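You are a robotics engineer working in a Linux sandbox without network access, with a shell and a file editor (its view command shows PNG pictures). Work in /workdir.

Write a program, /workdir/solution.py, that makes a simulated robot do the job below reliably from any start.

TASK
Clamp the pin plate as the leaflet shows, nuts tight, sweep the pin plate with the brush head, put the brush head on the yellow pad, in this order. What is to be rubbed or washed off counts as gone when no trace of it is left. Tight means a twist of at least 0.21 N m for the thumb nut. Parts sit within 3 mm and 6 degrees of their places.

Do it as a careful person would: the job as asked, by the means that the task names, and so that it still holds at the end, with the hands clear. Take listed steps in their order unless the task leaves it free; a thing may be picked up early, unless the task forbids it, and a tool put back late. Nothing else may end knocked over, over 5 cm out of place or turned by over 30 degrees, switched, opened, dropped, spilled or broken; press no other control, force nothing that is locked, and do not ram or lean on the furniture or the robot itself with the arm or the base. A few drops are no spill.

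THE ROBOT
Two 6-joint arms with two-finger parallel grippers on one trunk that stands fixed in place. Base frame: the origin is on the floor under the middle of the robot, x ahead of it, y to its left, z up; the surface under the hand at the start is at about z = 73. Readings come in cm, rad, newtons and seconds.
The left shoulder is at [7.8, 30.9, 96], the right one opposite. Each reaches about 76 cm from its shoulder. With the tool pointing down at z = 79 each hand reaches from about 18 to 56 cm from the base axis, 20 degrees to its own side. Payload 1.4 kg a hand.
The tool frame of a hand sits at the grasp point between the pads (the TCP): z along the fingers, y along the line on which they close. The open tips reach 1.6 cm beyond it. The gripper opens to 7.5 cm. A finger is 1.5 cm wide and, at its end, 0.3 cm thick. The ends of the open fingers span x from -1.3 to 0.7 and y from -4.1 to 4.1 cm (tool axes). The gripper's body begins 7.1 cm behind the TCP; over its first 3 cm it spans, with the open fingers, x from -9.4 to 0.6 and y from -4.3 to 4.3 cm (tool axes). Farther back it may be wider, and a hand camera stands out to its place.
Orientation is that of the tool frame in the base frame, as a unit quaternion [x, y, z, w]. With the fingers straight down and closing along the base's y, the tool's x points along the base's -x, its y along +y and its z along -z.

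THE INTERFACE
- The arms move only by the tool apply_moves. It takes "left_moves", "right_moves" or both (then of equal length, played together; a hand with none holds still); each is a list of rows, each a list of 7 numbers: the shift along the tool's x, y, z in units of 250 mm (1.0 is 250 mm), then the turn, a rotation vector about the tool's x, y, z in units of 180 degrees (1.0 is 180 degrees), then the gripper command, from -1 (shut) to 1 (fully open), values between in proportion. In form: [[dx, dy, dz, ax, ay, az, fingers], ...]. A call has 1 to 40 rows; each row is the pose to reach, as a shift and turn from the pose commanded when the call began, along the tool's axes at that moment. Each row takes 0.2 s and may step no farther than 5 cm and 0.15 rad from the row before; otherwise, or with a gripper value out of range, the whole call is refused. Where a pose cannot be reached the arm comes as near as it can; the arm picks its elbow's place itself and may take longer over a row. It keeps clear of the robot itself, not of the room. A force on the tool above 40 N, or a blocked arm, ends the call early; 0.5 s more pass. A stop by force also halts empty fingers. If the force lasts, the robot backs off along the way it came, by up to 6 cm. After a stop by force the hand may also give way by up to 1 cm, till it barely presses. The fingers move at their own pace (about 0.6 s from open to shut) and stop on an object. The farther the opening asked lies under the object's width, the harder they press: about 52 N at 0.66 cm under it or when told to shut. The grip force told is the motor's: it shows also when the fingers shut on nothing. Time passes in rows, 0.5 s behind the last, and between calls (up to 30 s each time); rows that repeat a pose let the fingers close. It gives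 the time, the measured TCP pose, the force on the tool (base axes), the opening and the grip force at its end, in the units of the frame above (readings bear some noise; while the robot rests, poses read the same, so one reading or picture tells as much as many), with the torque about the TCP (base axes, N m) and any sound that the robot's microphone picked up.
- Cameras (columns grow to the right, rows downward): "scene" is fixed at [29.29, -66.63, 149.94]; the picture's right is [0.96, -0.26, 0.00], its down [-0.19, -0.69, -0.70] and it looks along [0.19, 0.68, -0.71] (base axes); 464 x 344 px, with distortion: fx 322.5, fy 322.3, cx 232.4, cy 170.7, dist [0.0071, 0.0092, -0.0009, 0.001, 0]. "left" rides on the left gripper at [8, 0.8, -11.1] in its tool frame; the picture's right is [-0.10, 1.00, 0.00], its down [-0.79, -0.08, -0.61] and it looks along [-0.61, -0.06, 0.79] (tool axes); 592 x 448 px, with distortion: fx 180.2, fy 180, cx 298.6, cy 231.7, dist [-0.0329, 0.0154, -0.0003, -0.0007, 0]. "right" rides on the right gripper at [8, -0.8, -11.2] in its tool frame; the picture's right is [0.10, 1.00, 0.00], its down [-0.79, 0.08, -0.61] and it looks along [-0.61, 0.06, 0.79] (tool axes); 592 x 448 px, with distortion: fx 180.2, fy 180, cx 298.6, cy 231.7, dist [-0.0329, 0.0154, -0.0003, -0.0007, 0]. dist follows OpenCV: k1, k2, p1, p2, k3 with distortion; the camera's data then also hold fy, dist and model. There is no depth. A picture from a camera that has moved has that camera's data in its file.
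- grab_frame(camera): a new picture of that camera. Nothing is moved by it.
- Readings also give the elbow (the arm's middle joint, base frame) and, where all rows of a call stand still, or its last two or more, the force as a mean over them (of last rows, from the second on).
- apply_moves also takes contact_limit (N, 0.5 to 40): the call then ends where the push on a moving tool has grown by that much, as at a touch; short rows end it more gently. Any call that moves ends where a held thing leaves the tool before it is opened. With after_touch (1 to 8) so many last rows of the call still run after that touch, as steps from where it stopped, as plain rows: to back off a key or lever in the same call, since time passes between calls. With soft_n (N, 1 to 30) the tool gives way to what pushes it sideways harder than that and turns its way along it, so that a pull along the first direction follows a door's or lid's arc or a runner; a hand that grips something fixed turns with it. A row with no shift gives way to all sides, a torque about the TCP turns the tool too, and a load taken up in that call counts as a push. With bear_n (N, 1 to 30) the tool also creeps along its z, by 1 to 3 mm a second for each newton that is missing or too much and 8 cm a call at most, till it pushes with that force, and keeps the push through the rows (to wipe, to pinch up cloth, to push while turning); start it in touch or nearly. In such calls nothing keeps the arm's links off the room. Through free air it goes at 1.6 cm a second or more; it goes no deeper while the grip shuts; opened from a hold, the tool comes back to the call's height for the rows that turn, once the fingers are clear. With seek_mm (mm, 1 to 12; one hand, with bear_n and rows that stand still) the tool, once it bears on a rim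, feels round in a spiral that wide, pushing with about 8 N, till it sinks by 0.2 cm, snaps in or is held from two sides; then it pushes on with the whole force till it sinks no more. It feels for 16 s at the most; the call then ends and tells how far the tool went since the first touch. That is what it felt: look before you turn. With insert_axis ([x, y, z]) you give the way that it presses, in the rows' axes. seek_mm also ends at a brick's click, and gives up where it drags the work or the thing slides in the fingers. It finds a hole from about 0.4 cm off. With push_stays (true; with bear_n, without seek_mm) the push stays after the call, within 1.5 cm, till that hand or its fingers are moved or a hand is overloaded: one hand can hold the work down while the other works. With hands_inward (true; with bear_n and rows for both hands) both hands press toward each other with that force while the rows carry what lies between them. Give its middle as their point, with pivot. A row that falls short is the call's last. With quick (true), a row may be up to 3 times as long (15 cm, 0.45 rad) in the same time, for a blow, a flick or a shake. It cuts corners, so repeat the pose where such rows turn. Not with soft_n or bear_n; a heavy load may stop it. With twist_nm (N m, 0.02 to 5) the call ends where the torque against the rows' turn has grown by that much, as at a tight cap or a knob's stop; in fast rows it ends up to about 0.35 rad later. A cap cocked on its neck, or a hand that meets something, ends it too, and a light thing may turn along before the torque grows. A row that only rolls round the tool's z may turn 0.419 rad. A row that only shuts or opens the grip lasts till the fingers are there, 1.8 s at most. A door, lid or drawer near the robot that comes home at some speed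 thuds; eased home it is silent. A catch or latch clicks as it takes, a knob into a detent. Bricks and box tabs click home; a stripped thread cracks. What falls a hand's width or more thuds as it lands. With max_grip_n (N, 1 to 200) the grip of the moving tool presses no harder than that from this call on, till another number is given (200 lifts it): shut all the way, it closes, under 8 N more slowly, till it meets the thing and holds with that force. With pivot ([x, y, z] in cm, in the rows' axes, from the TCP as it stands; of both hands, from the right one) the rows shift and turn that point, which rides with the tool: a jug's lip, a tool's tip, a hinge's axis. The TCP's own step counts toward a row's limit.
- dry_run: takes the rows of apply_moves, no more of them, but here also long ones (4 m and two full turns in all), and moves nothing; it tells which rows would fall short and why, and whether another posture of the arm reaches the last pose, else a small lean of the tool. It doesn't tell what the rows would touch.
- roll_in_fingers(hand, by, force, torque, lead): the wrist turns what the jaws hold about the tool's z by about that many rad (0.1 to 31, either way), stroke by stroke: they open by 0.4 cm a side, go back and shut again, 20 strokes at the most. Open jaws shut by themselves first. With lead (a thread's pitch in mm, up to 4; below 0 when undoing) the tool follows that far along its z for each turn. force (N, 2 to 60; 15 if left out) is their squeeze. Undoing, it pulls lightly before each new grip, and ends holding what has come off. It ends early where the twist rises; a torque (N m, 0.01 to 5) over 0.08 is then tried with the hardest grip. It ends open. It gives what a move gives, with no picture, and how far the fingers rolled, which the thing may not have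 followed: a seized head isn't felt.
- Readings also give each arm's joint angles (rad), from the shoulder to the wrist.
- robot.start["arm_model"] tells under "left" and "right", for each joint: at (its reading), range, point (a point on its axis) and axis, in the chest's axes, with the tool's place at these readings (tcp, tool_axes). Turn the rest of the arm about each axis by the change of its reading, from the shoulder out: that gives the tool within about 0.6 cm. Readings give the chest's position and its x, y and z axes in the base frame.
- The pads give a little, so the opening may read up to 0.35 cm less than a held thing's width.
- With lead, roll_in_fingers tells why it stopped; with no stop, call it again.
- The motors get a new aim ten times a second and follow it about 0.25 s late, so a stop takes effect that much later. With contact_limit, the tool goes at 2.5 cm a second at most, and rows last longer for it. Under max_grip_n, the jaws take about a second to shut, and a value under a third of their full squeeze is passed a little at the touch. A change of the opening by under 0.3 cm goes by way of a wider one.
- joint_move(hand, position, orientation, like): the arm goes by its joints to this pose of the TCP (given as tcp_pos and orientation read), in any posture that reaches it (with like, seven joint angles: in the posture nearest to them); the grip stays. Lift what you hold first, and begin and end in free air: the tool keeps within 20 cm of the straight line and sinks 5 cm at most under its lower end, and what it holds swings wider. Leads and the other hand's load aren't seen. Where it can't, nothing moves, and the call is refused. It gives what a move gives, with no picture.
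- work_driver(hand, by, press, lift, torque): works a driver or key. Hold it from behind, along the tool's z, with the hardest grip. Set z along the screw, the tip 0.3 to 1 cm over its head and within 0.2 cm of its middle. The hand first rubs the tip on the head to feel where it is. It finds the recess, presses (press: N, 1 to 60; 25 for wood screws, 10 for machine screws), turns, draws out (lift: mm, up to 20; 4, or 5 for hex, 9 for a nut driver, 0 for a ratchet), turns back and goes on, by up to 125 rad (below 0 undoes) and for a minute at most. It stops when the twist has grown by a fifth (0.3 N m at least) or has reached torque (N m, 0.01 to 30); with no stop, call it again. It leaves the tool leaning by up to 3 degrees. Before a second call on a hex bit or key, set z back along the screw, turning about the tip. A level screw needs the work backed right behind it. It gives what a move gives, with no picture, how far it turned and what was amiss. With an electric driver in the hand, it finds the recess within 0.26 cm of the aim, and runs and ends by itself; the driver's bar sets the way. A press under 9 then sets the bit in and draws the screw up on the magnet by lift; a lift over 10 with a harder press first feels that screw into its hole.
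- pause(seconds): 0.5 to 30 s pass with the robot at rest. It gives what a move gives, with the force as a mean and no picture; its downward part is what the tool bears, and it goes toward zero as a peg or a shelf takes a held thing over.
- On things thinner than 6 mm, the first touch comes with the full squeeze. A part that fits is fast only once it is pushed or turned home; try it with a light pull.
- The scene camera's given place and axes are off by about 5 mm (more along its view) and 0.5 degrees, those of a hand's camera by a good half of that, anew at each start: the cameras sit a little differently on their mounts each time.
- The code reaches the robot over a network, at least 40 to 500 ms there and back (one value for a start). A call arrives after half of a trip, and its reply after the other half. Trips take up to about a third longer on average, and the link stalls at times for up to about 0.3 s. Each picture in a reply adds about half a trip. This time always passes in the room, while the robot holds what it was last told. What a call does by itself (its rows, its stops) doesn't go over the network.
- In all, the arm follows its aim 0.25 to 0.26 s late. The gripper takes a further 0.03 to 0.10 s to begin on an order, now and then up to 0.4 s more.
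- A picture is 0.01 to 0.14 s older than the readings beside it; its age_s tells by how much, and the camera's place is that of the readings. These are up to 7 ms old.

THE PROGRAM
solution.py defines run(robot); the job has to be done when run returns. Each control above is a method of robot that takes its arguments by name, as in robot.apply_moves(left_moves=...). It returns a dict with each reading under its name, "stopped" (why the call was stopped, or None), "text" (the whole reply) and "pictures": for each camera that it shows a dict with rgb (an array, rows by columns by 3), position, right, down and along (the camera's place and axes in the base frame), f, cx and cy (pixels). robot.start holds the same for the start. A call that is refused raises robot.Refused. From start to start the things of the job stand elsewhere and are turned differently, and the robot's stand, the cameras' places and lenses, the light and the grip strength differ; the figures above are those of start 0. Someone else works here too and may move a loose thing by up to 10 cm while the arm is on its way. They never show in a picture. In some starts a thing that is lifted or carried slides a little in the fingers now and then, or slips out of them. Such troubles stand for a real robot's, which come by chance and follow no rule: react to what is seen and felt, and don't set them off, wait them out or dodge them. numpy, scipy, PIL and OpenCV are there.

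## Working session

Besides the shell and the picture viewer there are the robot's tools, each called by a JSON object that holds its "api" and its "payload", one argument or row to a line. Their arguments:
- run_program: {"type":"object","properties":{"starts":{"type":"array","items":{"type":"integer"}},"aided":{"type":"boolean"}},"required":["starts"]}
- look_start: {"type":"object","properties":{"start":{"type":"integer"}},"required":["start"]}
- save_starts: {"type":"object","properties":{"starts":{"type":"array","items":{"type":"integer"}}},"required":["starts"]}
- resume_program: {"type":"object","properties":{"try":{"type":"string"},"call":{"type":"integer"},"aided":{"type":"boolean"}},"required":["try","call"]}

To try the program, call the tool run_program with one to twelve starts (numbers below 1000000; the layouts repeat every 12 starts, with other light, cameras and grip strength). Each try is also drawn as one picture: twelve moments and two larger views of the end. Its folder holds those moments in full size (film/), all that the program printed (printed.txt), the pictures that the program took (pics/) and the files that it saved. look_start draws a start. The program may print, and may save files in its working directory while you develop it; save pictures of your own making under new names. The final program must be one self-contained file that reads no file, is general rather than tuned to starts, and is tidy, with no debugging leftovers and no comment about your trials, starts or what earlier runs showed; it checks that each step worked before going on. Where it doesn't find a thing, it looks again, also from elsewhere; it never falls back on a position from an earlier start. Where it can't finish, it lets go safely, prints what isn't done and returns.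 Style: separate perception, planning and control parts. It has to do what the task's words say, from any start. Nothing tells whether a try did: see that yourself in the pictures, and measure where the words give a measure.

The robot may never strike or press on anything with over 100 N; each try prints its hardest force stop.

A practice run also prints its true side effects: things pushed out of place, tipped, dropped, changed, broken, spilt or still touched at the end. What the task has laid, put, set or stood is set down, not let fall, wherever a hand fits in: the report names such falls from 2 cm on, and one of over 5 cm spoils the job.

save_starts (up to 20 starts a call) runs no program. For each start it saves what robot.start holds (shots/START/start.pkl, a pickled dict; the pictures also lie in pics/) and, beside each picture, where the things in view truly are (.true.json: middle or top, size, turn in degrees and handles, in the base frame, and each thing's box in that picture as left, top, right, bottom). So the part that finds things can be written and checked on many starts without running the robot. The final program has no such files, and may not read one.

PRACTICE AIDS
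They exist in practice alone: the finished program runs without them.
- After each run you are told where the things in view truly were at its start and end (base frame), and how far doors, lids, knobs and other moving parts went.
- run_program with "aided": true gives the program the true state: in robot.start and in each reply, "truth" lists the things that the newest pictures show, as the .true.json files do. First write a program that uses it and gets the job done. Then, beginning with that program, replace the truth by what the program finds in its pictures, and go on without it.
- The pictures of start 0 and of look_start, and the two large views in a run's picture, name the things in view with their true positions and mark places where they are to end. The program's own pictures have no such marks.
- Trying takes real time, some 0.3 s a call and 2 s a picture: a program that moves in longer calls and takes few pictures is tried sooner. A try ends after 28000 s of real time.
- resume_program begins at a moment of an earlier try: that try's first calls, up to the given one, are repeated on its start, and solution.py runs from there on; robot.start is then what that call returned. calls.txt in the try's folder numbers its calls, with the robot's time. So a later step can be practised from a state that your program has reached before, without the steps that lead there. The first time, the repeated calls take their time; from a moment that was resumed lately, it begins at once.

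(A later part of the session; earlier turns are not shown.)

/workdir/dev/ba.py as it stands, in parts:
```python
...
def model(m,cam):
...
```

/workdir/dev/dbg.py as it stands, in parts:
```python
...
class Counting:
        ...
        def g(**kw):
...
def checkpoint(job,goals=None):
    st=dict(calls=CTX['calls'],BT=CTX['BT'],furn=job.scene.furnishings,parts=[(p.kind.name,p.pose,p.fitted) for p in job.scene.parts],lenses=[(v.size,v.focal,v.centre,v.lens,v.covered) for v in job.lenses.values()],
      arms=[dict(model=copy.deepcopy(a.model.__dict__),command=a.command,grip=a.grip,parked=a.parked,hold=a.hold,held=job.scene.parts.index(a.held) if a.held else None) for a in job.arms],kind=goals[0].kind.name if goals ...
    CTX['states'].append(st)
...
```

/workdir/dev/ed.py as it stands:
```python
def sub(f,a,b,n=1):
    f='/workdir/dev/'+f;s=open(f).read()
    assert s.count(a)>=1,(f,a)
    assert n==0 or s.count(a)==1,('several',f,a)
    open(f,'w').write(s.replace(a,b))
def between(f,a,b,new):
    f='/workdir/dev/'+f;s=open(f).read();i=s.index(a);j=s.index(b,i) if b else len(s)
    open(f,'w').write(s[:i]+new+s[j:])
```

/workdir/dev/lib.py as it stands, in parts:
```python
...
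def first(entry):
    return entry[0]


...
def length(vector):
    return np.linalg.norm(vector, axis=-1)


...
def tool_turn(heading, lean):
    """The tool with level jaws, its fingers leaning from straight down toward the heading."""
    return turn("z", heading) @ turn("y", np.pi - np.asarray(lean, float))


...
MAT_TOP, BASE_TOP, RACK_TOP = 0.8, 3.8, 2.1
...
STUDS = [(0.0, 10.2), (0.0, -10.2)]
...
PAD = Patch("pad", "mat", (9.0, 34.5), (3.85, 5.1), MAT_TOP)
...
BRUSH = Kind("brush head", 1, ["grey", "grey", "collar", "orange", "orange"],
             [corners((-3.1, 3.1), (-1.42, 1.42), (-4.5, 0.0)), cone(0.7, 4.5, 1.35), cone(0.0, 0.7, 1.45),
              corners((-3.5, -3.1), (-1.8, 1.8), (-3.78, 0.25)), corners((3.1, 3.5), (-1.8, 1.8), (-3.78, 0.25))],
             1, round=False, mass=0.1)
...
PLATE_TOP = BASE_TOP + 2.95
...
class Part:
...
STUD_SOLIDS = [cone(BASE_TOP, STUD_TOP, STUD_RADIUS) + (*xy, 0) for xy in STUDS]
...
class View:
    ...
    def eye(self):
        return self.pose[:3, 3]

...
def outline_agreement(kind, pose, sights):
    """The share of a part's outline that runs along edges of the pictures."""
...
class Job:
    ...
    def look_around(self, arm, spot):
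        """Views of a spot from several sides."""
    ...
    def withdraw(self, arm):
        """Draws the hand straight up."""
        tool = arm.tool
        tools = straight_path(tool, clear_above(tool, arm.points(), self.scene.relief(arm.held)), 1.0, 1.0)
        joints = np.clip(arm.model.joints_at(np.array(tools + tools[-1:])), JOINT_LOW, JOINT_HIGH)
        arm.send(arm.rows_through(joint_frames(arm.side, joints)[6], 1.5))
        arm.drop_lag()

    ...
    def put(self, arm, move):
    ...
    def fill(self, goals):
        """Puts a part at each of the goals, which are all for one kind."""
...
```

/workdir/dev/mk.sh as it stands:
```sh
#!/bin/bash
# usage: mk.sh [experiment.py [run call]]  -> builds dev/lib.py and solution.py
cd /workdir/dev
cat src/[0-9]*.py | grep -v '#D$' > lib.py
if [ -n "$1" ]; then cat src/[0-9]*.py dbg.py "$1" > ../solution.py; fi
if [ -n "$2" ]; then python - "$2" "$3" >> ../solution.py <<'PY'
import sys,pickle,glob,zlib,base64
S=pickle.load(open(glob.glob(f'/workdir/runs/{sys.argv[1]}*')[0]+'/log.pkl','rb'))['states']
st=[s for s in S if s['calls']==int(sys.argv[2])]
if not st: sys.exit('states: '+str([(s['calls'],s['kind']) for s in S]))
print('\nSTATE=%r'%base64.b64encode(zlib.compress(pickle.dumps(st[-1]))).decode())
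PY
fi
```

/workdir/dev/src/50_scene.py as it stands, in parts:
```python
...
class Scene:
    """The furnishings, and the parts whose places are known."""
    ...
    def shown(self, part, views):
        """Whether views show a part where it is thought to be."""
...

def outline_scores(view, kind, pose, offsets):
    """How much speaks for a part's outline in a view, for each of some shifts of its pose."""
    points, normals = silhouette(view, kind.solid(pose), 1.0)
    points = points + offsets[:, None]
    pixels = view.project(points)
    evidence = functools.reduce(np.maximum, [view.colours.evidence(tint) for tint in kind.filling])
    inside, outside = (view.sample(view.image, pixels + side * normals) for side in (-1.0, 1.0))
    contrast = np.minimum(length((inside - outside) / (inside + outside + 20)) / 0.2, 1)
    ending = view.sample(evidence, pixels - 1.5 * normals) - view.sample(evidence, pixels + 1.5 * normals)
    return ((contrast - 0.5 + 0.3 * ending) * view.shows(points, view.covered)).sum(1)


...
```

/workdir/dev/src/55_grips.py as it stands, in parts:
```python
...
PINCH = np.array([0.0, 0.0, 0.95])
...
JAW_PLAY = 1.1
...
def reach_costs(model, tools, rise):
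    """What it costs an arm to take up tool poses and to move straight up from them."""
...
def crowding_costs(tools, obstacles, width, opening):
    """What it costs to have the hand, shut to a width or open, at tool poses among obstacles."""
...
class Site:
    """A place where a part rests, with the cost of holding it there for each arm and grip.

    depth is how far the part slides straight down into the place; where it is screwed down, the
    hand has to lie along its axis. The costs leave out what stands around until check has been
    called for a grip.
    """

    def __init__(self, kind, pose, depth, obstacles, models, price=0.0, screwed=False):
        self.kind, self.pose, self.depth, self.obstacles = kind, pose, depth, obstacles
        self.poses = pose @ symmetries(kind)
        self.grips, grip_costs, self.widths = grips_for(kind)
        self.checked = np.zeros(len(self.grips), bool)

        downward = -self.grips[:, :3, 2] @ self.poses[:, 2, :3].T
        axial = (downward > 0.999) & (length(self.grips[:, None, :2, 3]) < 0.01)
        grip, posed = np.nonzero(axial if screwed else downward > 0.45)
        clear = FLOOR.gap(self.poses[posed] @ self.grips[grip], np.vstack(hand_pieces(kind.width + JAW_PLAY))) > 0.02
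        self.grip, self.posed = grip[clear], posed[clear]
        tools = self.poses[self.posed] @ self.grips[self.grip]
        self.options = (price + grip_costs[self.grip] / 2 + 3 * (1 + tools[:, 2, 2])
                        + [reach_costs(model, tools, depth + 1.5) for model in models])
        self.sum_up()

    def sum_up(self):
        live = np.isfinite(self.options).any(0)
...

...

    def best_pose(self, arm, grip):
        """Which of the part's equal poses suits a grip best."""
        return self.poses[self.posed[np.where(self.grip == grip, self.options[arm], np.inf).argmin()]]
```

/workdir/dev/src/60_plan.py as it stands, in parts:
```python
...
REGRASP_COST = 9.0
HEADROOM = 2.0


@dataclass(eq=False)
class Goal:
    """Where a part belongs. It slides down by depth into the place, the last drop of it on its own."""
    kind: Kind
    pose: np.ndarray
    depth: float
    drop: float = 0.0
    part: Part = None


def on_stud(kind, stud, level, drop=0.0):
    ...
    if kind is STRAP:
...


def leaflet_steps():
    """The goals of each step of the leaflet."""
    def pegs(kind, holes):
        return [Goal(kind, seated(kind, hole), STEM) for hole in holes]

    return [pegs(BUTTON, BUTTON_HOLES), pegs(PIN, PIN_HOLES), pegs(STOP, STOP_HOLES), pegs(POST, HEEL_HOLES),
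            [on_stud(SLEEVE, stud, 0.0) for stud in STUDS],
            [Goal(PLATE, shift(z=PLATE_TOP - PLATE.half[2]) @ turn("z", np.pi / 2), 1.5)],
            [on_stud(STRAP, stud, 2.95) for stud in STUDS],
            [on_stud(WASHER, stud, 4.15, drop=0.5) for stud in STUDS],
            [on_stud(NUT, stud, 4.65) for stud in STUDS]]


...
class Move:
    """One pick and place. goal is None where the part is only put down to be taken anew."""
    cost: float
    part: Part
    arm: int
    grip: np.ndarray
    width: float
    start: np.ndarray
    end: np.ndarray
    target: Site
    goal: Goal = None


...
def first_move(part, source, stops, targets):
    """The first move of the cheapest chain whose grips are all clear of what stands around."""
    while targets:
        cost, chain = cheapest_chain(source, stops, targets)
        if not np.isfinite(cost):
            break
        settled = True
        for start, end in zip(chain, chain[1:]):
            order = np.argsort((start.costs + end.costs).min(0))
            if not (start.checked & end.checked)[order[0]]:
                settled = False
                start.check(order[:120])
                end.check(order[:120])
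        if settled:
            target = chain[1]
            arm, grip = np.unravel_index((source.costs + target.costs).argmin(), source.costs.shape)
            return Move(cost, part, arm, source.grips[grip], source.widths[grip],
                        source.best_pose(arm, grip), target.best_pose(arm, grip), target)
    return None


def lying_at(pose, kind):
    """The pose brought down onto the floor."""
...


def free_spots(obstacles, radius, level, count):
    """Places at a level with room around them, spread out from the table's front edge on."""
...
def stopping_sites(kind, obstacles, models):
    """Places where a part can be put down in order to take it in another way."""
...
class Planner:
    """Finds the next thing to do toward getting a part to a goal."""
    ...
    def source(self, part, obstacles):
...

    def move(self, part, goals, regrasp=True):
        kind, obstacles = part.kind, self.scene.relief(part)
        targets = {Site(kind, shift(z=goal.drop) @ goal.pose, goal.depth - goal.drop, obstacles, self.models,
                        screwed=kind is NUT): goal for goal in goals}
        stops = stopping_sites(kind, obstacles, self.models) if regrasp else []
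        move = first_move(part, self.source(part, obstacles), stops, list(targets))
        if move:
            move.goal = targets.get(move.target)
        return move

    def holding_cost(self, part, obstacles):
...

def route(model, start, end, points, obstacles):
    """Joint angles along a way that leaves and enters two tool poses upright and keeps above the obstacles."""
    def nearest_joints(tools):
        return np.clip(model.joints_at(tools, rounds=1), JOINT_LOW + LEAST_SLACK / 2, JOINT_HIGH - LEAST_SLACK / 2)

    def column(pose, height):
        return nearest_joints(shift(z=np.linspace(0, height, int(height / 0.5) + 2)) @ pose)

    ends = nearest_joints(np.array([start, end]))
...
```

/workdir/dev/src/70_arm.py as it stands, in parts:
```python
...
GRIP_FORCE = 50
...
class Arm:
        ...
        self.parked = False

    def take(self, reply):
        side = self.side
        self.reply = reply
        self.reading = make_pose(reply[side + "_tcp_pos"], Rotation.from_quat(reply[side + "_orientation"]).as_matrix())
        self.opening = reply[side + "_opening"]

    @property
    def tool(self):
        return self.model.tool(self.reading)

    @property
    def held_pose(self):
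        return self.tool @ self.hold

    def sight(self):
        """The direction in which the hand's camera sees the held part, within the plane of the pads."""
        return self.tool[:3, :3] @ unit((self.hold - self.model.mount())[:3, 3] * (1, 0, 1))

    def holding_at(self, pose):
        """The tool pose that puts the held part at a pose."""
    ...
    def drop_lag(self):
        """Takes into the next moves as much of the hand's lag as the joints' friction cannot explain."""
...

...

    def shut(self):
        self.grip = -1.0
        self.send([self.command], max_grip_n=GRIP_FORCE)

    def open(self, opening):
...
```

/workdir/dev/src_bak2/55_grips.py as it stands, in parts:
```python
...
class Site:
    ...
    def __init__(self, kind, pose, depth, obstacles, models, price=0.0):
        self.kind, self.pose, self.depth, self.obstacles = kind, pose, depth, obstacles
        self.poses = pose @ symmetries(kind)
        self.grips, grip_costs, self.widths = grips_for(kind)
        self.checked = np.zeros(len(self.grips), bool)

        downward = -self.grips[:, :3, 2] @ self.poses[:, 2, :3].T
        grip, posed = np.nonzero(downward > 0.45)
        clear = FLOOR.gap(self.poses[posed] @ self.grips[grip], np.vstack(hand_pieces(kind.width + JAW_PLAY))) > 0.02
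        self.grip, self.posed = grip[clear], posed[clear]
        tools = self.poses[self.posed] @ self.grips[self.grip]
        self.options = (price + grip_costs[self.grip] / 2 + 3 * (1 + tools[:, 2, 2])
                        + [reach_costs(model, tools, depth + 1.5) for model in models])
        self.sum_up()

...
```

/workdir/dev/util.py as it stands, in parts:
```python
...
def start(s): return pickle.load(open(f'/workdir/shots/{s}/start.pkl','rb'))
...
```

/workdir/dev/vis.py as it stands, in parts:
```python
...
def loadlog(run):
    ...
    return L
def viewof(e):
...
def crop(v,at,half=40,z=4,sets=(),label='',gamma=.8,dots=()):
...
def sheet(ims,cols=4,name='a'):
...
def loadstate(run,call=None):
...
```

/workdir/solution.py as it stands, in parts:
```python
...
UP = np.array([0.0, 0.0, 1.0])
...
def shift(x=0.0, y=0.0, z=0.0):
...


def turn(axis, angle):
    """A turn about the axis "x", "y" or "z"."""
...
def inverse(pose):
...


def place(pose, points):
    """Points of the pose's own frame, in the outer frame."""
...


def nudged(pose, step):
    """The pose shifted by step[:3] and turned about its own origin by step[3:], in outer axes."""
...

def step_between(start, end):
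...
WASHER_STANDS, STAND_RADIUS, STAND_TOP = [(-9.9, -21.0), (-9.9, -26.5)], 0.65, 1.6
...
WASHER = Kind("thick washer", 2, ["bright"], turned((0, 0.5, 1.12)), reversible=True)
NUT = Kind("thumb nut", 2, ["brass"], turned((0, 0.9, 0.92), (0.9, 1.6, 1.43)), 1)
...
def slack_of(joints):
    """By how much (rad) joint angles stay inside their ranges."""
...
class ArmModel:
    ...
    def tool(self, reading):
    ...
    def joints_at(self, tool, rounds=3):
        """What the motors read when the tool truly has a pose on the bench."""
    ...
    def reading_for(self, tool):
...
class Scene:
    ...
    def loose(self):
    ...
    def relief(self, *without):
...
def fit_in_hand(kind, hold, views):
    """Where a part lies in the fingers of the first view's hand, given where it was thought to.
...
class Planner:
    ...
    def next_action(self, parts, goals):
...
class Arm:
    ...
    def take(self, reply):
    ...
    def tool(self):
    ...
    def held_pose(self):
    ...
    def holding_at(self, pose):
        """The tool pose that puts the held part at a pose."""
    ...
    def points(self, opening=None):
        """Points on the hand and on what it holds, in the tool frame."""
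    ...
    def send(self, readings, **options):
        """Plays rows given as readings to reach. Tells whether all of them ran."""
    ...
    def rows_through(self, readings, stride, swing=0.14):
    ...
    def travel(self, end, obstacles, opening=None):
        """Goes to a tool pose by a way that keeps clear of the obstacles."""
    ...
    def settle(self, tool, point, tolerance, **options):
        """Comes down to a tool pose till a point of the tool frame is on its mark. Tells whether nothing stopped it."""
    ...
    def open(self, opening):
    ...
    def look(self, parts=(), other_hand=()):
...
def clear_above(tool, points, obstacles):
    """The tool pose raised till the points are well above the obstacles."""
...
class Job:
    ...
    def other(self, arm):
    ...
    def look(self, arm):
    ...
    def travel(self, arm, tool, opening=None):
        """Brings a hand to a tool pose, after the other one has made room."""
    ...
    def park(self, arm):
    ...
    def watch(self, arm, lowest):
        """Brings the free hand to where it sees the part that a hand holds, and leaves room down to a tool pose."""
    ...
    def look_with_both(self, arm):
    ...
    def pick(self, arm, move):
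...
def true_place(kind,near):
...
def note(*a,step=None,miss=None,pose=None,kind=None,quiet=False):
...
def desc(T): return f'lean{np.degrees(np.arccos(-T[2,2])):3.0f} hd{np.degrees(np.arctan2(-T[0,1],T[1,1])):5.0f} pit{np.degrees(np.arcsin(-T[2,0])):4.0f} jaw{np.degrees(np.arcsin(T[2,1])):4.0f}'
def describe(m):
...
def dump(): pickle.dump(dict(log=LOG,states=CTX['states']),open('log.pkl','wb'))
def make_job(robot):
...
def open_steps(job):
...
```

{"api": "resume_program", "payload": {
  "try": "018_start21",
  "call": 338,
  "aided": true
}}

```text
start 21: the program ran to its end; ended at 798 s after 45 calls; force stops 0; side effects: jig table is still touched; picture: runs/020_start21/film.png
truly, at the start (base frame, cm): locating pin middle [50.6, 38.7, 75.6], turned 128.0 degrees; locating pin middle [59.1, 18.3, 75.6], turned -39.0 degrees; rest button middle [64.9, 10.7, 74.2], turned -11.0 degrees; rest button middle [54.3, 40.0, 75.0], turned 86.0 degrees; stop pin middle [44.4, 43.3, 75.7], turned 134.0 degrees; stop pin middle [61.6, 34.2, 74.9], turned -2.0 degrees; pin plate middle [56.5, -24.8, 74.7], turned -90.0 degrees; heel post middle [66.7, 7.1, 75.5], turned -89.0 degrees; buffer sleeve middle [58.0, -9.7, 75.1], turned -164.0 degrees; strap clamp middle [43.1, -20.4, 74.4], turned 90.0 degrees; thick washer middle [37.4, -19.0, 74.8], turned -90.0 degrees; heel post middle [60.4, -4.9, 76.3], turned -48.0 degrees; buffer sleeve middle [65.0, -19.2, 74.3], turned 178.0 degrees; strap clamp middle [43.1, -33.1, 74.4], turned -90.0 degrees; thick washer middle [37.4, -24.5, 74.8], turned -90.0 degrees; thumb nut middle [37.4, -30.0, 74.6], turned -90.0 degrees
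truly, at the end (base frame, cm): locating pin middle [45.8, 7.8, 77.4], turned 107.0 degrees; rest button middle [45.8, -3.8, 76.8], turned -26.0 degrees; stop pin middle [51.2, 4.8, 77.5], turned 83.0 degrees; stop pin middle [51.2, -0.8, 77.5], turned -39.0 degrees; pin plate middle [47.3, 2.1, 78.9], turned -90.0 degrees; heel post middle [47.3, 15.4, 78.1], turned -119.0 degrees; buffer sleeve middle [47.3, -8.1, 78.1], turned -109.0 degrees; strap clamp middle [47.3, 12.7, 80.4], turned 90.0 degrees; thick washer middle [47.3, 12.2, 81.3], turned -50.0 degrees; heel post middle [47.3, -11.4, 78.1], turned -15.0 degrees; buffer sleeve middle [47.3, 12.2, 78.1], turned -140.0 degrees; strap clamp middle [47.3, -8.7, 80.4], turned -90.0 degrees; thick washer middle [47.4, -8.2, 81.3], turned -77.0 degrees; thumb nut middle [71.3, -15.4, 74.5], turned 177.0 degrees; thumb nut middle [58.5, -39.0, 74.6], turned 71.0 degrees; brush head middle [54.1, 29.6, 78.3], turned 25.0 degrees
```

```bash
cd /workdir/dev; cut -c1-700 ../runs/020_start21/notes.txt | head -70
```

```text
 339 p-1  == t=0 real=7 thick washer left 3.6 [ -9.9 -21.    1.8] lean 25 hd  -60 pit  25 jaw  -0 -> [ 0.  10.2  8.7] lean 25 hd  -30 pit  25 jaw   0 
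 342 p0   refit thick washer merit 1.08 mm [-0.3 -0.2 -0. ] deg [0. 0. 0.] at [ -9.9 -21.    1.8] tilt 0 | err mm [ 0.2 -0.4  0.5] true tilt 0
 343 p0      settle [ 1.2  2.2 -0.2]
 344 p0      settle [-0.1  0.5 -0.6]
 345 p0      settle [0.2 0.1 0.9]
 346 p1   refit thick washer merit 0.91 mm [ 0.  0. -0.] deg [0. 0. 0.] at [ -9.9 -21.    1.8] tilt 0 | err mm [ 0.2 -0.4  0.5] true tilt 0
 346 p1   at grasp mm [1.3 0.8 0.6] deg [0.4 0.5 0.4]
 347 p1   moved in shut mm [-0.8 -1.5 -0.3] deg [-0.2 -0.   0.2]
 347 p1   shut 2.02 2.24
 349 p1      watch 3107 148 [ -7. -14.  26.]
 352 p3     in hand 2 [0.79, 0.17] mm [-0.2 -0.1 -0.5] deg [-0.1  2.4  0. ] at [-0.2 10.2 11.9] tilt 177 | err mm [ 0.9 -1.2 -0.5] true tilt 1
 353 p3      settle [-1.8  0.8  0.5]
 354 p3      settle [-0.1  1.   1.1]
 355 p3      settle [ 0.2 -0.2 -0.2]
 356 p3   lowered left -0.17 True [0.1, 0.4, 1.3] mm [ 1.2  0.4 -1.7] deg [0.4 0.2 0.9]
 360 p5   sits thick washer rating 0.47 agreement 0.31 mm [ 0.4 -0.5  0. ] deg [-0.2  0.3  0. ] at [ 0.  10.2  8.2] tilt 0 | err mm [ 0.  0. -1.] true tilt 0
 360 p5   == t=741 real=89 thumb nut right 0.3 [ -9.9 -32.    1.6] lean  0 hd   -3 pit   0 jaw  -0 -> [  0.  -10.2   9.2] lean  0 hd  -45 pit   0 jaw   0 
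 363 p6   refit thumb nut merit 1.41 mm [-0.4 -0.3  0. ] deg [ 0. -0.  0.] at [ -9.9 -32.    1.6] tilt 0 | err mm [-0.4 -0.2  0. ] true tilt 0
 364 p6      settle [-2.5 -0.2  1.1]
 365 p6      settle [-0.2 -0.7  2.2]
 366 p6      settle [-0.3 -0.  -0.8]
 367 p7   refit thumb nut merit 1.37 mm [-0.   0.2 -0. ] deg [ 0. -0.  0.] at [ -9.9 -32.    1.6] tilt 0 | err mm [-0.5 -0.1  0. ] true tilt 0
 367 p7   at grasp mm [-0.2 -0.7 -0.5] deg [-0.2  0.3 -0.6]
 368 p7   moved in shut mm [-0.2  0.  -0.3] deg [-0.2 -0.1 -0.3]
 368 p7   shut 2.77 2.86
 370 p7      watch 7701 108 [-22.   2.  15.]
 370 p7      watch 5548 108 [-15.  16.  15.]
 373 p9     in hand 2 [0.5, 0.37] mm [ 0.1 -0.1 -0.8] deg [-0.1  1.3 -0. ] at [  0.1 -10.3  12. ] tilt 1 | err mm [-0.4  0.1  0.4] true tilt 0
 374 p9      settle [ 1.4 -1.8 -3. ]
 375 p9      settle [ 1.5 -0.6  0.5]
 376 p9      settle [-0.3  0.1 -1.4]
 377 p9      settle [0.6 0.4 1.2]
 378 p9   down mm [ 0.   0.3 17.8] deg [-0.2  0.5 -0.7]
 378 p9   down stopped stopped in row 5 (right hand): the force on the tool changed by as much as was asked; the commanded pose now lies on the row's line, as far along as the tool got F [-0.2, -0.9, 0.0] M [0.05, -0.02, 0.02] open 2.77 J [0.415, 0.937, 0.0, 0.974, 1.236, 1.607, 1.208] tool [  0.   -10.14  12.04] lean  1 hd  -46 pit   1 jaw  -1
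 380 p11    in hand 2 [0.51, 0.34] mm [ 0.1 -0.  -0.2] deg [-0.   0.3 -0. ] at [  0.1 -10.2  11.1] tilt 1 | err mm [-1.3  1.3  0.8] true tilt 1
 381 p11        stopped: the grip shut on nothing
 381 p11  time: 797.4
left_tcp_pos: [29.78, 7.28, 79.12]
left_orientation: [0.768, 0.632, -0.065, 0.08]
left_force: [0.7, 0.4, -0.4]
left_mean force: [-0.23, -0.01, -0.03]
left_moment: [-0.01, 0.02, -0.01]
left_opening: 7.5
left_finger_force: 0.0
left_joint angles: [0.799, 0.417, 0.0, 2.108, 0.466, 1.429, -0.955]
left_elbow: [14.9, 20.91, 120.11]
right_tcp_pos: [47.31, -7.88, 84.62]
right_orientation: [-0.605, 0.796, -0.019, -0.01]
right_force: [-2.1, -1.2, 0.6]
right_mean force: [-2.37, -1.64, 0.09]
right_moment: [0.02, -0.02, 0.0]
right_opening: 0.73
right_finger_force: 18.5
right_joint angles: [0.569, 1.07, 0.0, 0.75, 1.337, 1.611, -0.731]
right_elbow: [27.2, -16.39, 108.7]
chest position: [0.0, -0.02, 95.99]
chest axes: [[1.0, 0.0, 0.0], [0.0, 1.0, 0.0], [0.0, 0.0, 1.0]]
fingers rolled: 0.0
strokes: 0
stopped: the grip shut on nothing
 381 p11  rolled stopped the grip shut on nothing F [-2.1, -1.2, 0.6] M [0.02, -0.02, 0.0] open 0.73 J [0.569, 1.07, 0.0, 0.75, 1.337, 1.611, -0.731] tool [  0.01 -10.15  11.4 ] lean  2 hd   74 pit  -2 jaw  -0
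 381 p11  {'stopped': 'the grip shut on nothing', 'time': 797.4, 'fingers rolled': 0.0, 'strokes': 0}
 383 p13  nut truth (array([ 24. , -17.4,   1.5]), 90)
```

```bash
cd /workdir/dev; cat > t.py <<'E'
from vis import *
L=loadlog('020_start21');ims=[]
for i in (8,9,10,11,12,13):
    e=L[i];v=viewof(e);at=(0,-10.2,10.6)
    ims.append(crop(v,at,32,5,[STUD_SOLIDS[1:]] if i>11 else [],f'{i} {e["side"]} {v.eye.round(0)}'))
sheet(ims,3)
E
OMP_NUM_THREADS=1 python t.py; cat ../runs/020_start21/calls.txt | tail -8
```

```text
376 774.2 s apply_moves
377 775.6 s apply_moves
378 777.4 s apply_moves
379 777.5 s grab_frame
380 777.8 s grab_frame
381 797.4 s roll_in_fingers
382 797.5 s grab_frame
383 797.8 s grab_frame
```

View /workdir/pics/a.png

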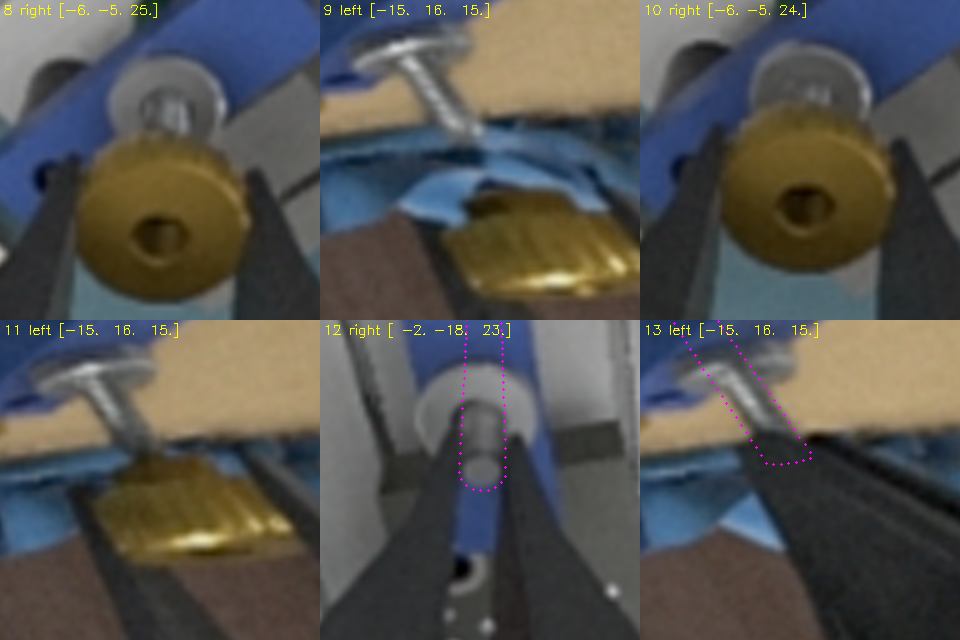

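```bash
cd /workdir/dev; cat > e6.py <<'E'
def tell(arm,what):
    r=arm.reply;s=arm.side
    note(what,'stop',(r['stopped'] or '')[:90],'F',r[s+'_force'],'M',r[s+'_moment'],'open',r[s+'_opening'],'J6',r[s+'_joint angles'][6], 'tool',arm.tool[:3,3],desc(arm.tool),[l for l in r['text'].split('\n') if not l.startswith(('left','right','chest','time','stopped','truth'))][:6])
def nut(job,goals,press):
        move=job.planner.next_action([p for p in job.scene.loose() if p.kind is NUT],goals);describe(move)
        arm=job.arms[move.arm];job.pick(arm,move)
        part,site=move.part,move.target;depth=site.depth
        P=move.end@turn('z',np.arange(72)*np.pi/36);J=arm.model.joints_at(shift(z=depth)@P@move.grip)
        note('slack by roll',[(round(j[5],1),round(slack_of(j),2)) for j in J[::4] if slack_of(j)>-.2])
        pose=P[np.abs(J[:,5]+1.8).argmin()]
        job.travel(arm,clear_above(arm.holding_at(shift(z=depth+.3)@pose),arm.points(),job.scene.relief(part)))
        job.watch(arm,pose@move.grip)
        arm.hold=fit_in_hand(NUT,arm.hold,job.look_with_both(arm))
        tip=place(arm.hold@inverse(pose),pose[:3,3]-NUT.half[2]*UP)
        arm.settle(arm.holding_at(shift(z=depth+.35)@pose),tip,.09)
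        arm.send(list(arm.model.reading_for(arm.holding_at(shift(z=np.arange(depth+.25,0,-.08))@pose))),contact_limit=5)
        note('down',step=step_between(pose,arm.held_pose));tell(arm,'down');job.look(arm);note('nut truth',true_place(NUT,pose[:3,3]))
        job.park(job.other(arm))
        for k in range(6):
            h=arm.held_pose[2,3]-pose[2,3]
            ps=shift(z=h-.05)@pose@turn('z',-(k*.6+np.arange(1,7)*.1))
            arm.send(arm.rows_through(arm.model.reading_for(arm.holding_at(ps)),1.),bear_n=press);tell(arm,'turn')
            arm.command=nudged(arm.command,np.r_[0,0,(arm.reading-arm.command)[2,3],0,0,0])
            job.look(arm);note('   held',arm.held_pose[:3,3],'nut truth',true_place(NUT,pose[:3,3]))
        z=arm.tool[2,3]
        arm.move(shift(z=.8)@arm.tool,stride=.1,contact_limit=5);tell(arm,'pull');job.look(arm);note('rose',arm.tool[2,3]-z,'nut truth',true_place(NUT,pose[:3,3]))
        if arm.tool[2,3]-z>.45: return False
        for k in range(6):
            arm.take(job.arms[0].robot.roll_in_fingers(hand=arm.side,by=31,force=15,torque=0.35,lead=1.25))
            tell(arm,'rolled');job.look(arm);note('nut truth',true_place(NUT,pose[:3,3]))
            if arm.reply['stopped']: break
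def run(robot):
    try:
        job=make_job(robot);steps=open_steps(job)
        for p in job.scene.loose():
            if p.kind is WASHER: p.pose=shift(*p.pose[:2,3],STAND_TOP+.25)
        nut(job,steps[8][1:],5)
    except Exception: print(traceback.format_exc()[-300:]);note(traceback.format_exc())
    finally: dump()
E
./mk.sh e6.py 018_start21 338; python -c "import ast;ast.parse(open('/workdir/solution.py').read())"
```

```text
(no output)
```

{"api": "resume_program", "payload": {
  "try": "018_start21",
  "call": 338,
  "aided": true
}}

```text
start 21: the program ran to its end; ended at 836 s after 35 calls; force stops 0; side effects: none; picture: runs/021_start21/film.png
truly, at the start (base frame, cm): locating pin middle [50.6, 38.7, 75.6], turned 128.0 degrees; locating pin middle [59.1, 18.3, 75.6], turned -39.0 degrees; rest button middle [64.9, 10.7, 74.2], turned -11.0 degrees; rest button middle [54.3, 40.0, 75.0], turned 86.0 degrees; stop pin middle [44.4, 43.3, 75.7], turned 134.0 degrees; stop pin middle [61.6, 34.2, 74.9], turned -2.0 degrees; pin plate middle [56.5, -24.8, 74.7], turned -90.0 degrees; heel post middle [66.7, 7.1, 75.5], turned -89.0 degrees; buffer sleeve middle [58.0, -9.7, 75.1], turned -164.0 degrees; strap clamp middle [43.1, -20.4, 74.4], turned 90.0 degrees; thick washer middle [37.4, -19.0, 74.8], turned -90.0 degrees; heel post middle [60.4, -4.9, 76.3], turned -48.0 degrees; buffer sleeve middle [65.0, -19.2, 74.3], turned 178.0 degrees; strap clamp middle [43.1, -33.1, 74.4], turned -90.0 degrees; thick washer middle [37.4, -24.5, 74.8], turned -90.0 degrees; thumb nut middle [37.4, -30.0, 74.6], turned -90.0 degrees
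truly, at the end (base frame, cm): locating pin middle [45.8, 7.8, 77.4], turned 107.0 degrees; rest button middle [45.8, -3.8, 76.8], turned -26.0 degrees; stop pin middle [51.2, 4.8, 77.5], turned 83.0 degrees; stop pin middle [51.2, -0.8, 77.5], turned -39.0 degrees; pin plate middle [47.4, 2.1, 78.9], turned -90.0 degrees; heel post middle [47.3, 15.4, 78.1], turned -119.0 degrees; buffer sleeve middle [47.3, -8.1, 78.1], turned -109.0 degrees; strap clamp middle [47.4, 12.7, 80.4], turned 90.0 degrees; thick washer middle [37.4, -19.0, 74.8], turned -90.0 degrees; heel post middle [47.3, -11.4, 78.1], turned -13.0 degrees; buffer sleeve middle [47.3, 12.2, 78.1], turned -140.0 degrees; strap clamp middle [47.4, -8.7, 80.4], turned -93.0 degrees; thick washer middle [47.4, -8.2, 81.3], turned -82.0 degrees; thumb nut middle [47.3, -8.2, 82.7], turned 108.0 degrees; thumb nut middle [58.5, -39.0, 74.6], turned 71.0 degrees; brush head middle [54.1, 29.6, 78.3], turned 25.0 degrees
```

```bash
cd /workdir/dev; grep -v 'settle\|refit\|shut \|grasp' ../runs/021_start21/notes.txt | sed 's/np.float64//g' | cut -c1-420 | head -70
```

```text
 339 p-1  == t=0 real=2 thumb nut right 0.3 [ -9.9 -32.    1.6] lean  0 hd   -3 pit   0 jaw  -0 -> [  0.  -10.2   9.2] lean  0 hd  -45 pit   0 jaw   0 
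 348 p1   slack by roll [((1.2), (0.3)), ((0.9), (0.23)), ((0.5), (0.16)), ((0.2), (0.11)), ((-0.1), (0.11)), ((-0.4), (0.15)), ((-0.8), (0.21)), ((-1.1), (0.28)), ((-1.4), (0.34)), ((-1.8), (0.28)), ((-2.1), (-0.08)), ((1.9), (0.16)), ((1.5), (0.36))]
 349 p1      watch 6826 80 [-15.  16.  15.]
 352 p3     in hand 2 [0.32, 0.44] mm [-0.6 -0.1 -0.2] deg [-0.  -0.8 -0. ] at [  0.2 -10.4  12.1] tilt 1 | err mm [ 0.2 -0.8 -1.2] true tilt 0
 355 p3   down mm [ 0.4 -0.6  6.2] deg [ 0.   0.6 -0.6]
 355 p3   down stop stopped in row 21 (right hand): the force on the tool changed by as much as was asked; the F [-4.7, -3.7, -1.8] M [0.38, -0.37, 0.05] open 2.77 J6 -1.763 tool [  0.06 -10.29  11.06] lean  1 hd  134 pit  -0 jaw   0 []
 356 p4   nut truth (array([  0. , -10.2,  10. ]), 0)
 358 p4   turn stop  F [-2.9, -1.8, 3.8] M [0.15, 0.02, 0.05] open 2.77 J6 -1.178 tool [  0.07 -10.39  10.94] lean  1 hd  101 pit  -1 jaw   0 []
 359 p5      held [  0.03 -10.27   9.84] nut truth (array([  0. , -10.2,  10. ]), 0)
 360 p5   turn stop  F [-4.1, -1.2, 2.8] M [0.05, -0.27, 0.04] open 2.77 J6 -0.614 tool [  0.04 -10.37  10.94] lean  1 hd   66 pit  -1 jaw   0 []
 361 p6      held [  0.   -10.27   9.82] nut truth (array([  0. , -10.2,  10. ]), 0)
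 362 p6   turn stop  F [-2.8, -0.3, 4.1] M [0.0, -0.16, 0.05] open 2.77 J6 -0.063 tool [  0.01 -10.33  10.93] lean  1 hd   32 pit  -1 jaw  -0 []
 363 p7      held [ -0.03 -10.24   9.82] nut truth (array([  0. , -10.2,  10. ]), 0)
 364 p7   turn stop  F [1.4, 0.8, 7.6] M [-0.08, -0.11, 0.01] open 2.77 J6 0.482 tool [ -0.   -10.24  10.96] lean  1 hd   -2 pit  -1 jaw  -0 []
 365 p8      held [ -0.04 -10.22   9.82] nut truth (array([  0. , -10.2,  10. ]), 0)
 366 p8   turn stop  F [3.3, 0.0, 4.5] M [0.05, 0.15, 0.03] open 2.77 J6 1.042 tool [ -0.04 -10.17  10.97] lean  1 hd  -37 pit  -1 jaw  -0 []
 367 p9      held [ -0.06 -10.16   9.82] nut truth (array([  0. , -10.2,  10. ]), 0)
 368 p9   turn stop  F [1.9, -0.3, 6.1] M [-0.01, -0.04, 0.01] open 2.77 J6 1.625 tool [ -0.04 -10.1   10.94] lean  1 hd  -71 pit  -1 jaw  -1 []
 369 p10     held [  0.   -10.14   9.78] nut truth (array([  0. , -10.2,  10. ]), 0)
 370 p10  pull stop stopped in row 6 (right hand): the force on the tool changed by as much as was asked; the  F [-3.8, -1.4, -1.8] M [0.22, -0.26, -0.05] open 2.77 J6 1.63 tool [  0.06 -10.19  11.02] lean  2 hd  -71 pit  -1 jaw  -0 []
 371 p11  rose 0.005202909160630043 nut truth (array([  0. , -10.2,  10. ]), 0)
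 372 p11        stopped: the twist at the wrist rose to the torque asked for
 372 p11  rolled stop the twist at the wrist rose to the torque asked for F [-1.5, 0.2, -0.3] M [-0.01, 0.0, 0.03] open 4.33 J6 -0.581 tool [  0.11 -10.2    9.63] lean  2 hd   64 pit  -0 jaw   2 ['fingers rolled: 13.98', 'strokes: 8']
 373 p12  nut truth (array([  0. , -10.2,   9.7]), 0)
```

```bash
cd /workdir/dev; cp -r src src_bak3; cat > t.py <<'E'
from ed import *
# --- grips / sites
sub('src/55_grips.py','''    depth is how far the part slides straight down into the place; where it is screwed down, the
    hand has to lie along its axis. The costs leave out what stands around until check has been
    called for a grip.
    """

    def __init__(self, kind, pose, depth, obstacles, models, price=0.0, screwed=False):''','''    depth is how far the part slides straight down into the place, and sway how far it is moved to
    either side along y there. The costs leave out what stands around until check has been called
    for a grip.
    """

    def __init__(self, kind, pose, depth, obstacles, models, price=0.0, sway=0.0):''')
sub('src/55_grips.py','''        axial = (downward > 0.999) & (length(self.grips[:, None, :2, 3]) < 0.01)
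        grip, posed = np.nonzero(axial if screwed else downward > 0.45)
''','''        grip, posed = np.nonzero(downward > 0.45)
''')
sub('src/55_grips.py','''        self.options = (price + grip_costs[self.grip] / 2 + 3 * (1 + tools[:, 2, 2])
                        + [reach_costs(model, tools, depth + 1.5) for model in models])
''','''        self.options = price + grip_costs[self.grip] / 2 + 3 * (1 + tools[:, 2, 2]) + 0.6 * sway * tools[:, 0, 1] ** 2
        self.options = self.options + [np.max([reach_costs(model, shift(y=y) @ tools, depth + 1.5) for y in {-sway, sway}], 0)
                                       for model in models]
''')
sub('src/55_grips.py','''    def best_pose(self''','''    def only(self, arm, grip):
        """The same site for a part that is already held."""
        site = copy.copy(self)
        site.options = np.where((np.arange(len(self.options)) == arm)[:, None] & (self.grip == grip), self.options, np.inf)
        site.sum_up()
        return site

    def best_pose(self''')
# --- plan
sub('src/60_plan.py','''    """Where a part belongs. It slides down by depth into the place, the last drop of it on its own."""
    kind: Kind
    pose: np.ndarray
    depth: float
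    drop: float = 0.0
    part: Part = None
''','''    """Where a part belongs. It slides down by depth into the place, and is let go at drop above it."""
    kind: Kind
    pose: np.ndarray
    depth: float = 0.0
    drop: float = 0.0
    sway: float = 0.0
    part: Part = None
''')
sub('src/60_plan.py','''            [on_stud(NUT, stud, 4.65) for stud in STUDS]]
''','''            [on_stud(NUT, stud, 4.65, drop=0.7) for stud in STUDS]]


def sweeping_goal():
    return Goal(BRUSH, shift(z=PLATE_TOP + BRUSH.half[2]), sway=SWEEP_REACH)


def pad_goals():
    return [Goal(BRUSH, shift(*PAD.centre, PAD.top + BRUSH.half[2]) @ turn("z", heading)) for heading in np.radians((90, 75, 105, 0))]
''')
sub('src/60_plan.py','HEADROOM = 2.0\n','HEADROOM = 2.0\nSWEEP_REACH = 4.7\nROLL_STEP = 0.13\n')
sub('src/60_plan.py','''    arm: int
    grip: np.ndarray
    width: float
''','''    arm: int
    choice: int
    grip: np.ndarray
    width: float
''')
sub('src/60_plan.py','return Move(cost, part, arm, source.grips[grip]','return Move(cost, part, arm, grip, source.grips[grip]')
sub('src/60_plan.py','''    def move(self, part, goals, regrasp=True):
        kind, obstacles = part.kind, self.scene.relief(part)
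        targets = {Site(kind, shift(z=goal.drop) @ goal.pose, goal.depth - goal.drop, obstacles, self.models,
                        screwed=kind is NUT): goal for goal in goals}
        stops = stopping_sites(kind, obstacles, self.models) if regrasp else []
        move = first_move(part, self.source(part, obstacles), stops, list(targets))
        if move:
            move.goal = targets.get(move.target)
        return move
''','''    def move(self, part, goals, regrasp=True, source=None):
        kind, obstacles = part.kind, self.scene.relief(part)
        targets = {Site(kind, shift(z=goal.drop) @ goal.pose, goal.depth - goal.drop, obstacles, self.models,
                        sway=goal.sway): goal for goal in goals}
        stops = stopping_sites(kind, obstacles, self.models) if regrasp else []
        move = first_move(part, source or self.source(part, obstacles), stops, list(targets))
        if move:
            move.goal = targets.get(move.target)
        return move

    def onward(self, move, goals):
        """The next move for a part that is still held at the end of a move."""
        return self.move(move.part, goals, source=move.target.only(move.arm, move.choice))

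    def unloading(self, model, part, hold):
        """Poses on free places of the mat at which a held part can be let go, the best first."""
        kind, obstacles = part.kind, self.scene.relief(part)
        turns = turn("z", np.arange(12) * np.pi / 6) @ shift(*-part.pose[:3, 3]) @ part.pose
        poses = np.array([lying_at(shift(*spot) @ turned_part, kind) for turned_part in turns
                          for spot in free_spots(obstacles, kind.radius + 2, MAT_TOP, 10)]).reshape(-1, 4, 4)
        tools = poses @ inverse(hold)
        costs = (reach_costs(model, tools, 3.0) + crowding_costs(shift(z=0.7) @ tools, obstacles, kind.width, kind.width + JAW_PLAY)
                 + 0.03 * length(poses[:, :3, 3] - part.pose[:3, 3]))
        return poses[np.argsort(costs)[:np.isfinite(costs).sum()]]
''')
sub('src/60_plan.py','''def route(model''','''def turning_stroke(model, pose):
    """The longest row of tool poses within reach that turn a standing nut clockwise."""
    tools = shift(*pose[:3, 3]) @ shift(z=0.25) @ tool_turn(-np.arange(0, 4 * np.pi, ROLL_STEP), 0) @ shift(*-PINCH)
    stops = np.flatnonzero(np.r_[True, ~np.isfinite(reach_costs(model, tools, 1.0)), True])
    longest = np.diff(stops).argmax()
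    return tools[stops[longest]:stops[longest + 1] - 1]


def route(model''')
# --- arm
sub('src/70_arm.py','''    def shut(self):
        self.grip = -1.0
        self.send([self.command], max_grip_n=GRIP_FORCE)
''','''    def shut(self, force=GRIP_FORCE):
        self.grip = -1.0
        self.send([self.command], max_grip_n=force)
''')
sub('src/70_arm.py','''    def sight(self):''','''    @property
    def twist(self):
        """The torque (N m) against a clockwise turn about the vertical."""
        return self.reply[self.side + "_moment"][2]

    def sight(self):''')
sub('src/50_scene.py','''def outline_scores(''','''def height_on_stud(goal, views):
    """How far above its seat views show a round part on its stud, and how well they agree on it."""
    heights = np.arange(-0.2, goal.depth, 0.05)
    scores = sum(outline_scores(view, goal.kind, goal.pose, heights[:, None] * UP) for view in views)
    pose = shift(z=heights[scores.argmax()]) @ goal.pose
    return heights[scores.argmax()], outline_agreement(goal.kind, pose, [(view, view.covered) for view in views])


def outline_scores(''')
E
python t.py; cat > e6.py <<'E'
def tell(arm,what):
    r=arm.reply;s=arm.side
    note(what,'stop',(r['stopped'] or '')[:60],'F',r[s+'_force'],'M',r[s+'_moment'],'open',r[s+'_opening'],'J6',r[s+'_joint angles'][6], 'tool',arm.tool[:3,3],desc(arm.tool),[l for l in r['text'].split('\n') if not l.startswith(('left','right','chest','time','stopped','truth'))][:6])
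def tighten(job,goal):
    arm,stroke=max(((a,turning_stroke(a.model,goal.pose)) for a in job.arms),key=lambda e:len(e[1]))
    note('stroke',arm.side,len(stroke))
    job.travel(arm,shift(z=3)@stroke[0],4.8)
    for k in range(16):
        h,ag=height_on_stud(goal,[job.look(arm)]);note('height',round(h,2),round(ag,2),true_place(NUT,goal.pose[:3,3]))
        tools=shift(z=h-.125*ROLL_STEP*np.arange(len(stroke))/(2*np.pi))@stroke
        arm.settle(tools[0],PINCH,.25);arm.shut(15);tell(arm,'shut')
        free=arm.move(*tools,twist_nm=.12);tell(arm,'turned')
        arm.open(4.8)
        done=np.argmin([length(step_between(t,arm.tool)[3:]) for t in tools])
        arm.move(*(shift(z=np.linspace(0,1,done+1))@tools[done::-1]));arm.drop_lag()
        if not free: break
    h,ag=height_on_stud(goal,[job.look(arm)]);note('height',round(h,2),round(ag,2),true_place(NUT,goal.pose[:3,3]))
    t0=shift(z=h)@stroke[0];arm.settle(t0,PINCH,.25);arm.shut(50);tell(arm,'shut')
    for k in range(1,30):
        arm.move(t0@turn('z',.04*k));note('   step',k,arm.reply[arm.side+'_joint angles'][6],arm.reply[arm.side+'_moment'],arm.reply[arm.side+'_force'],[l for l in arm.reply['text'].split('\n') if not l.startswith(('left','right','chest','time','stopped','truth'))])
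        if abs(arm.twist)>.4: break
    arm.open(4.8);job.withdraw(arm)
    h,ag=height_on_stud(goal,[job.look(arm)]);note('height',round(h,2),round(ag,2),true_place(NUT,goal.pose[:3,3]))
def sweep(job):
    goal=sweeping_goal()
    for _ in range(4):
        try:
            move=job.planner.next_action([p for p in job.scene.loose() if p.kind is BRUSH],[goal]);describe(move)
            arm=job.arms[move.arm];job.pick(arm,move)
            if move.goal: break
            job.put(arm,move)
        except Setback as s: note('SETBACK',s)
    job.travel(arm,clear_above(arm.holding_at(move.end),arm.points(),job.scene.relief(move.part)))
    job.watch(arm,move.end@move.grip)
    for k in range(3):
        arm.hold=fit_in_hand(BRUSH,arm.hold,job.look_with_both(arm))
        job.park(job.other(arm))
        arm.settle(arm.holding_at(shift(z=.6)@move.end),PINCH,.25)
        arm.send(list(arm.model.reading_for(arm.holding_at(shift(z=np.arange(.5,-.7,-.1))@move.end))),contact_limit=5);tell(arm,'down');note('held',arm.held_pose[:3,3])
        z=arm.held_pose[2,3]-move.end[2,3]
        ys=[0,1,-1,1,-1,0] if k else [1,-1,0]
        arm.move(*arm.holding_at(shift(y=np.array(ys)*SWEEP_REACH,z=z)@move.end),stride=1.2,bear_n=5,insert_axis=list(-arm.tool[2,:3]));tell(arm,'swept');note('held',arm.held_pose[:3,3])
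        job.look(arm)
        arm.move(shift(z=3)@arm.tool);arm.drop_lag()
        job.travel(arm,arm.holding_at(shift(4,0,5)@move.end));job.look(arm)
    move=job.planner.onward(move,pad_goals());describe(move)
    job.put(arm,move)
    job.look_around(arm,np.array([0,0,6.]))
def run(robot):
    try:
        job=make_job(robot);steps=open_steps(job)
        for p in job.scene.loose():
            if p.kind is WASHER: p.pose=shift(*p.pose[:2,3],STAND_TOP+.25)
        goal=steps[8][1]
        job.scene.shown=lambda part,views: Scene.shown(job.scene,part,views) or True
        job.fill([goal])
        tighten(job,goal)
        checkpoint(job)
        sweep(job)
    except Exception: print(traceback.format_exc()[-300:]);note(traceback.format_exc())
    finally: dump()
E
./mk.sh e6.py 018_start21 338; cat > t.py <<'E'
from vis import *
import time
sc,ms,steps=loadstate('018_start21',338);pl=Planner(sc,ms)
print([[len(turning_stroke(m,g.pose)) for m in ms] for g in steps[8]])
b=[p for p in sc.loose() if p.kind is BRUSH];t=time.time()
m=pl.next_action(b,[sweeping_goal()]);print(m.cost,m.arm,desc(m.start@m.grip),desc(m.end@m.grip),m.goal is None,time.time()-t)
m2=pl.onward(m,pad_goals());print(m2.cost,m2.arm,desc(m2.end@m2.grip),m2.goal is None,time.time()-t)
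print(len(pl.unloading(ms[m.arm],Part(BRUSH,m.end),inverse(m.grip))),time.time()-t)
E
OMP_NUM_THREADS=1 python t.py
```

```text
[[32, 0], [0, 32]]
0.45203882 0 lean 20 hd   25 pit  20 jaw   0 lean 20 hd   -0 pit  20 jaw   0 False 0.8304264545440674
0.4339437 0 lean 20 hd   -0 pit  20 jaw   0 False 1.144911527633667
0 1.4804813861846924
```

```bash
cd /workdir/dev; cat > t2.py <<'E'
from ed import *
sub('src/60_plan.py','''        poses = np.array([lying_at(shift(*spot) @ turned_part, kind) for turned_part in turns
                          for spot in free_spots(obstacles, kind.radius + 2, MAT_TOP, 10)]).reshape(-1, 4, 4)
''','''        spots = free_spots(obstacles, length(place(turns[0], kind.rim)[:, :2]).max() + (2.5 if kind.round else 0.7), MAT_TOP, 10)
        poses = np.array([lying_at(shift(*spot) @ turned_part, kind) for spot in spots for turned_part in turns]).reshape(-1, 4, 4)
''')
E
python t2.py; ./mk.sh e6.py 018_start21 338; OMP_NUM_THREADS=1 python t.py
```

```text
[[32, 0], [0, 32]]
0.45203882 0 lean 20 hd   25 pit  20 jaw   0 lean 20 hd   -0 pit  20 jaw   0 False 0.8589177131652832
0.4339437 0 lean 20 hd   -0 pit  20 jaw   0 False 1.2099061012268066
53 1.3052527904510498
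```

{"api": "resume_program", "payload": {
  "try": "018_start21",
  "call": 338,
  "aided": true
}}

```text
start 21: the program ran to its end; ended at 985 s after 114 calls; force stops 0; side effects: brush head was dropped, not set down; picture: runs/022_start21/film.png
truly, at the start (base frame, cm): locating pin middle [50.6, 38.7, 75.6], turned 128.0 degrees; locating pin middle [59.1, 18.3, 75.6], turned -39.0 degrees; rest button middle [64.9, 10.7, 74.2], turned -11.0 degrees; rest button middle [54.3, 40.0, 75.0], turned 86.0 degrees; stop pin middle [44.4, 43.3, 75.7], turned 134.0 degrees; stop pin middle [61.6, 34.2, 74.9], turned -2.0 degrees; pin plate middle [56.5, -24.8, 74.7], turned -90.0 degrees; heel post middle [66.7, 7.1, 75.5], turned -89.0 degrees; buffer sleeve middle [58.0, -9.7, 75.1], turned -164.0 degrees; strap clamp middle [43.1, -20.4, 74.4], turned 90.0 degrees; thick washer middle [37.4, -19.0, 74.8], turned -90.0 degrees; heel post middle [60.4, -4.9, 76.3], turned -48.0 degrees; buffer sleeve middle [65.0, -19.2, 74.3], turned 178.0 degrees; strap clamp middle [43.1, -33.1, 74.4], turned -90.0 degrees; thick washer middle [37.4, -24.5, 74.8], turned -90.0 degrees; thumb nut middle [37.4, -30.0, 74.6], turned -90.0 degrees
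truly, at the end (base frame, cm): stop pin middle [51.2, 4.8, 77.5], turned 83.0 degrees; stop pin middle [51.2, -0.8, 77.5], turned -39.0 degrees; pin plate middle [47.3, 2.1, 78.9], turned -90.0 degrees; heel post middle [47.3, 15.4, 78.1], turned -119.0 degrees; buffer sleeve middle [47.3, -8.1, 78.1], turned -109.0 degrees; strap clamp middle [47.4, 12.8, 80.5], turned 90.0 degrees; thick washer middle [37.4, -19.0, 74.8], turned -90.0 degrees; heel post middle [47.3, -11.4, 78.1], turned -15.0 degrees; buffer sleeve middle [47.3, 12.2, 78.1], turned -140.0 degrees; strap clamp middle [47.3, -8.7, 80.4], turned -90.0 degrees; thick washer middle [47.4, -8.2, 81.2], turned -77.0 degrees; thumb nut middle [47.3, -8.2, 82.3], turned -101.0 degrees; thumb nut middle [58.5, -39.0, 74.6], turned 71.0 degrees; brush head middle [57.2, 18.9, 75.7], turned 14.0 degrees; yellow pad top [56.3, 36.5, 73.8], turned -90.0 degrees; slotted fixture table middle [47.3, 2.0, 78.5], turned -90.0 degrees
^^^^^^^^^^^^^^^^^^^^^^^^^^^^
  File "solution.py", line 1930, in travel
    self.follow(legs, opening)
    ~~~~~~~~~~~^^^^^^^^^^^^^^^
  File "solution.py", line 1941, in follow
    raise Setback(f"the {self.side} hand was stopped on its way")
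<run_path>.Setback: the left hand was stopped on its way
```

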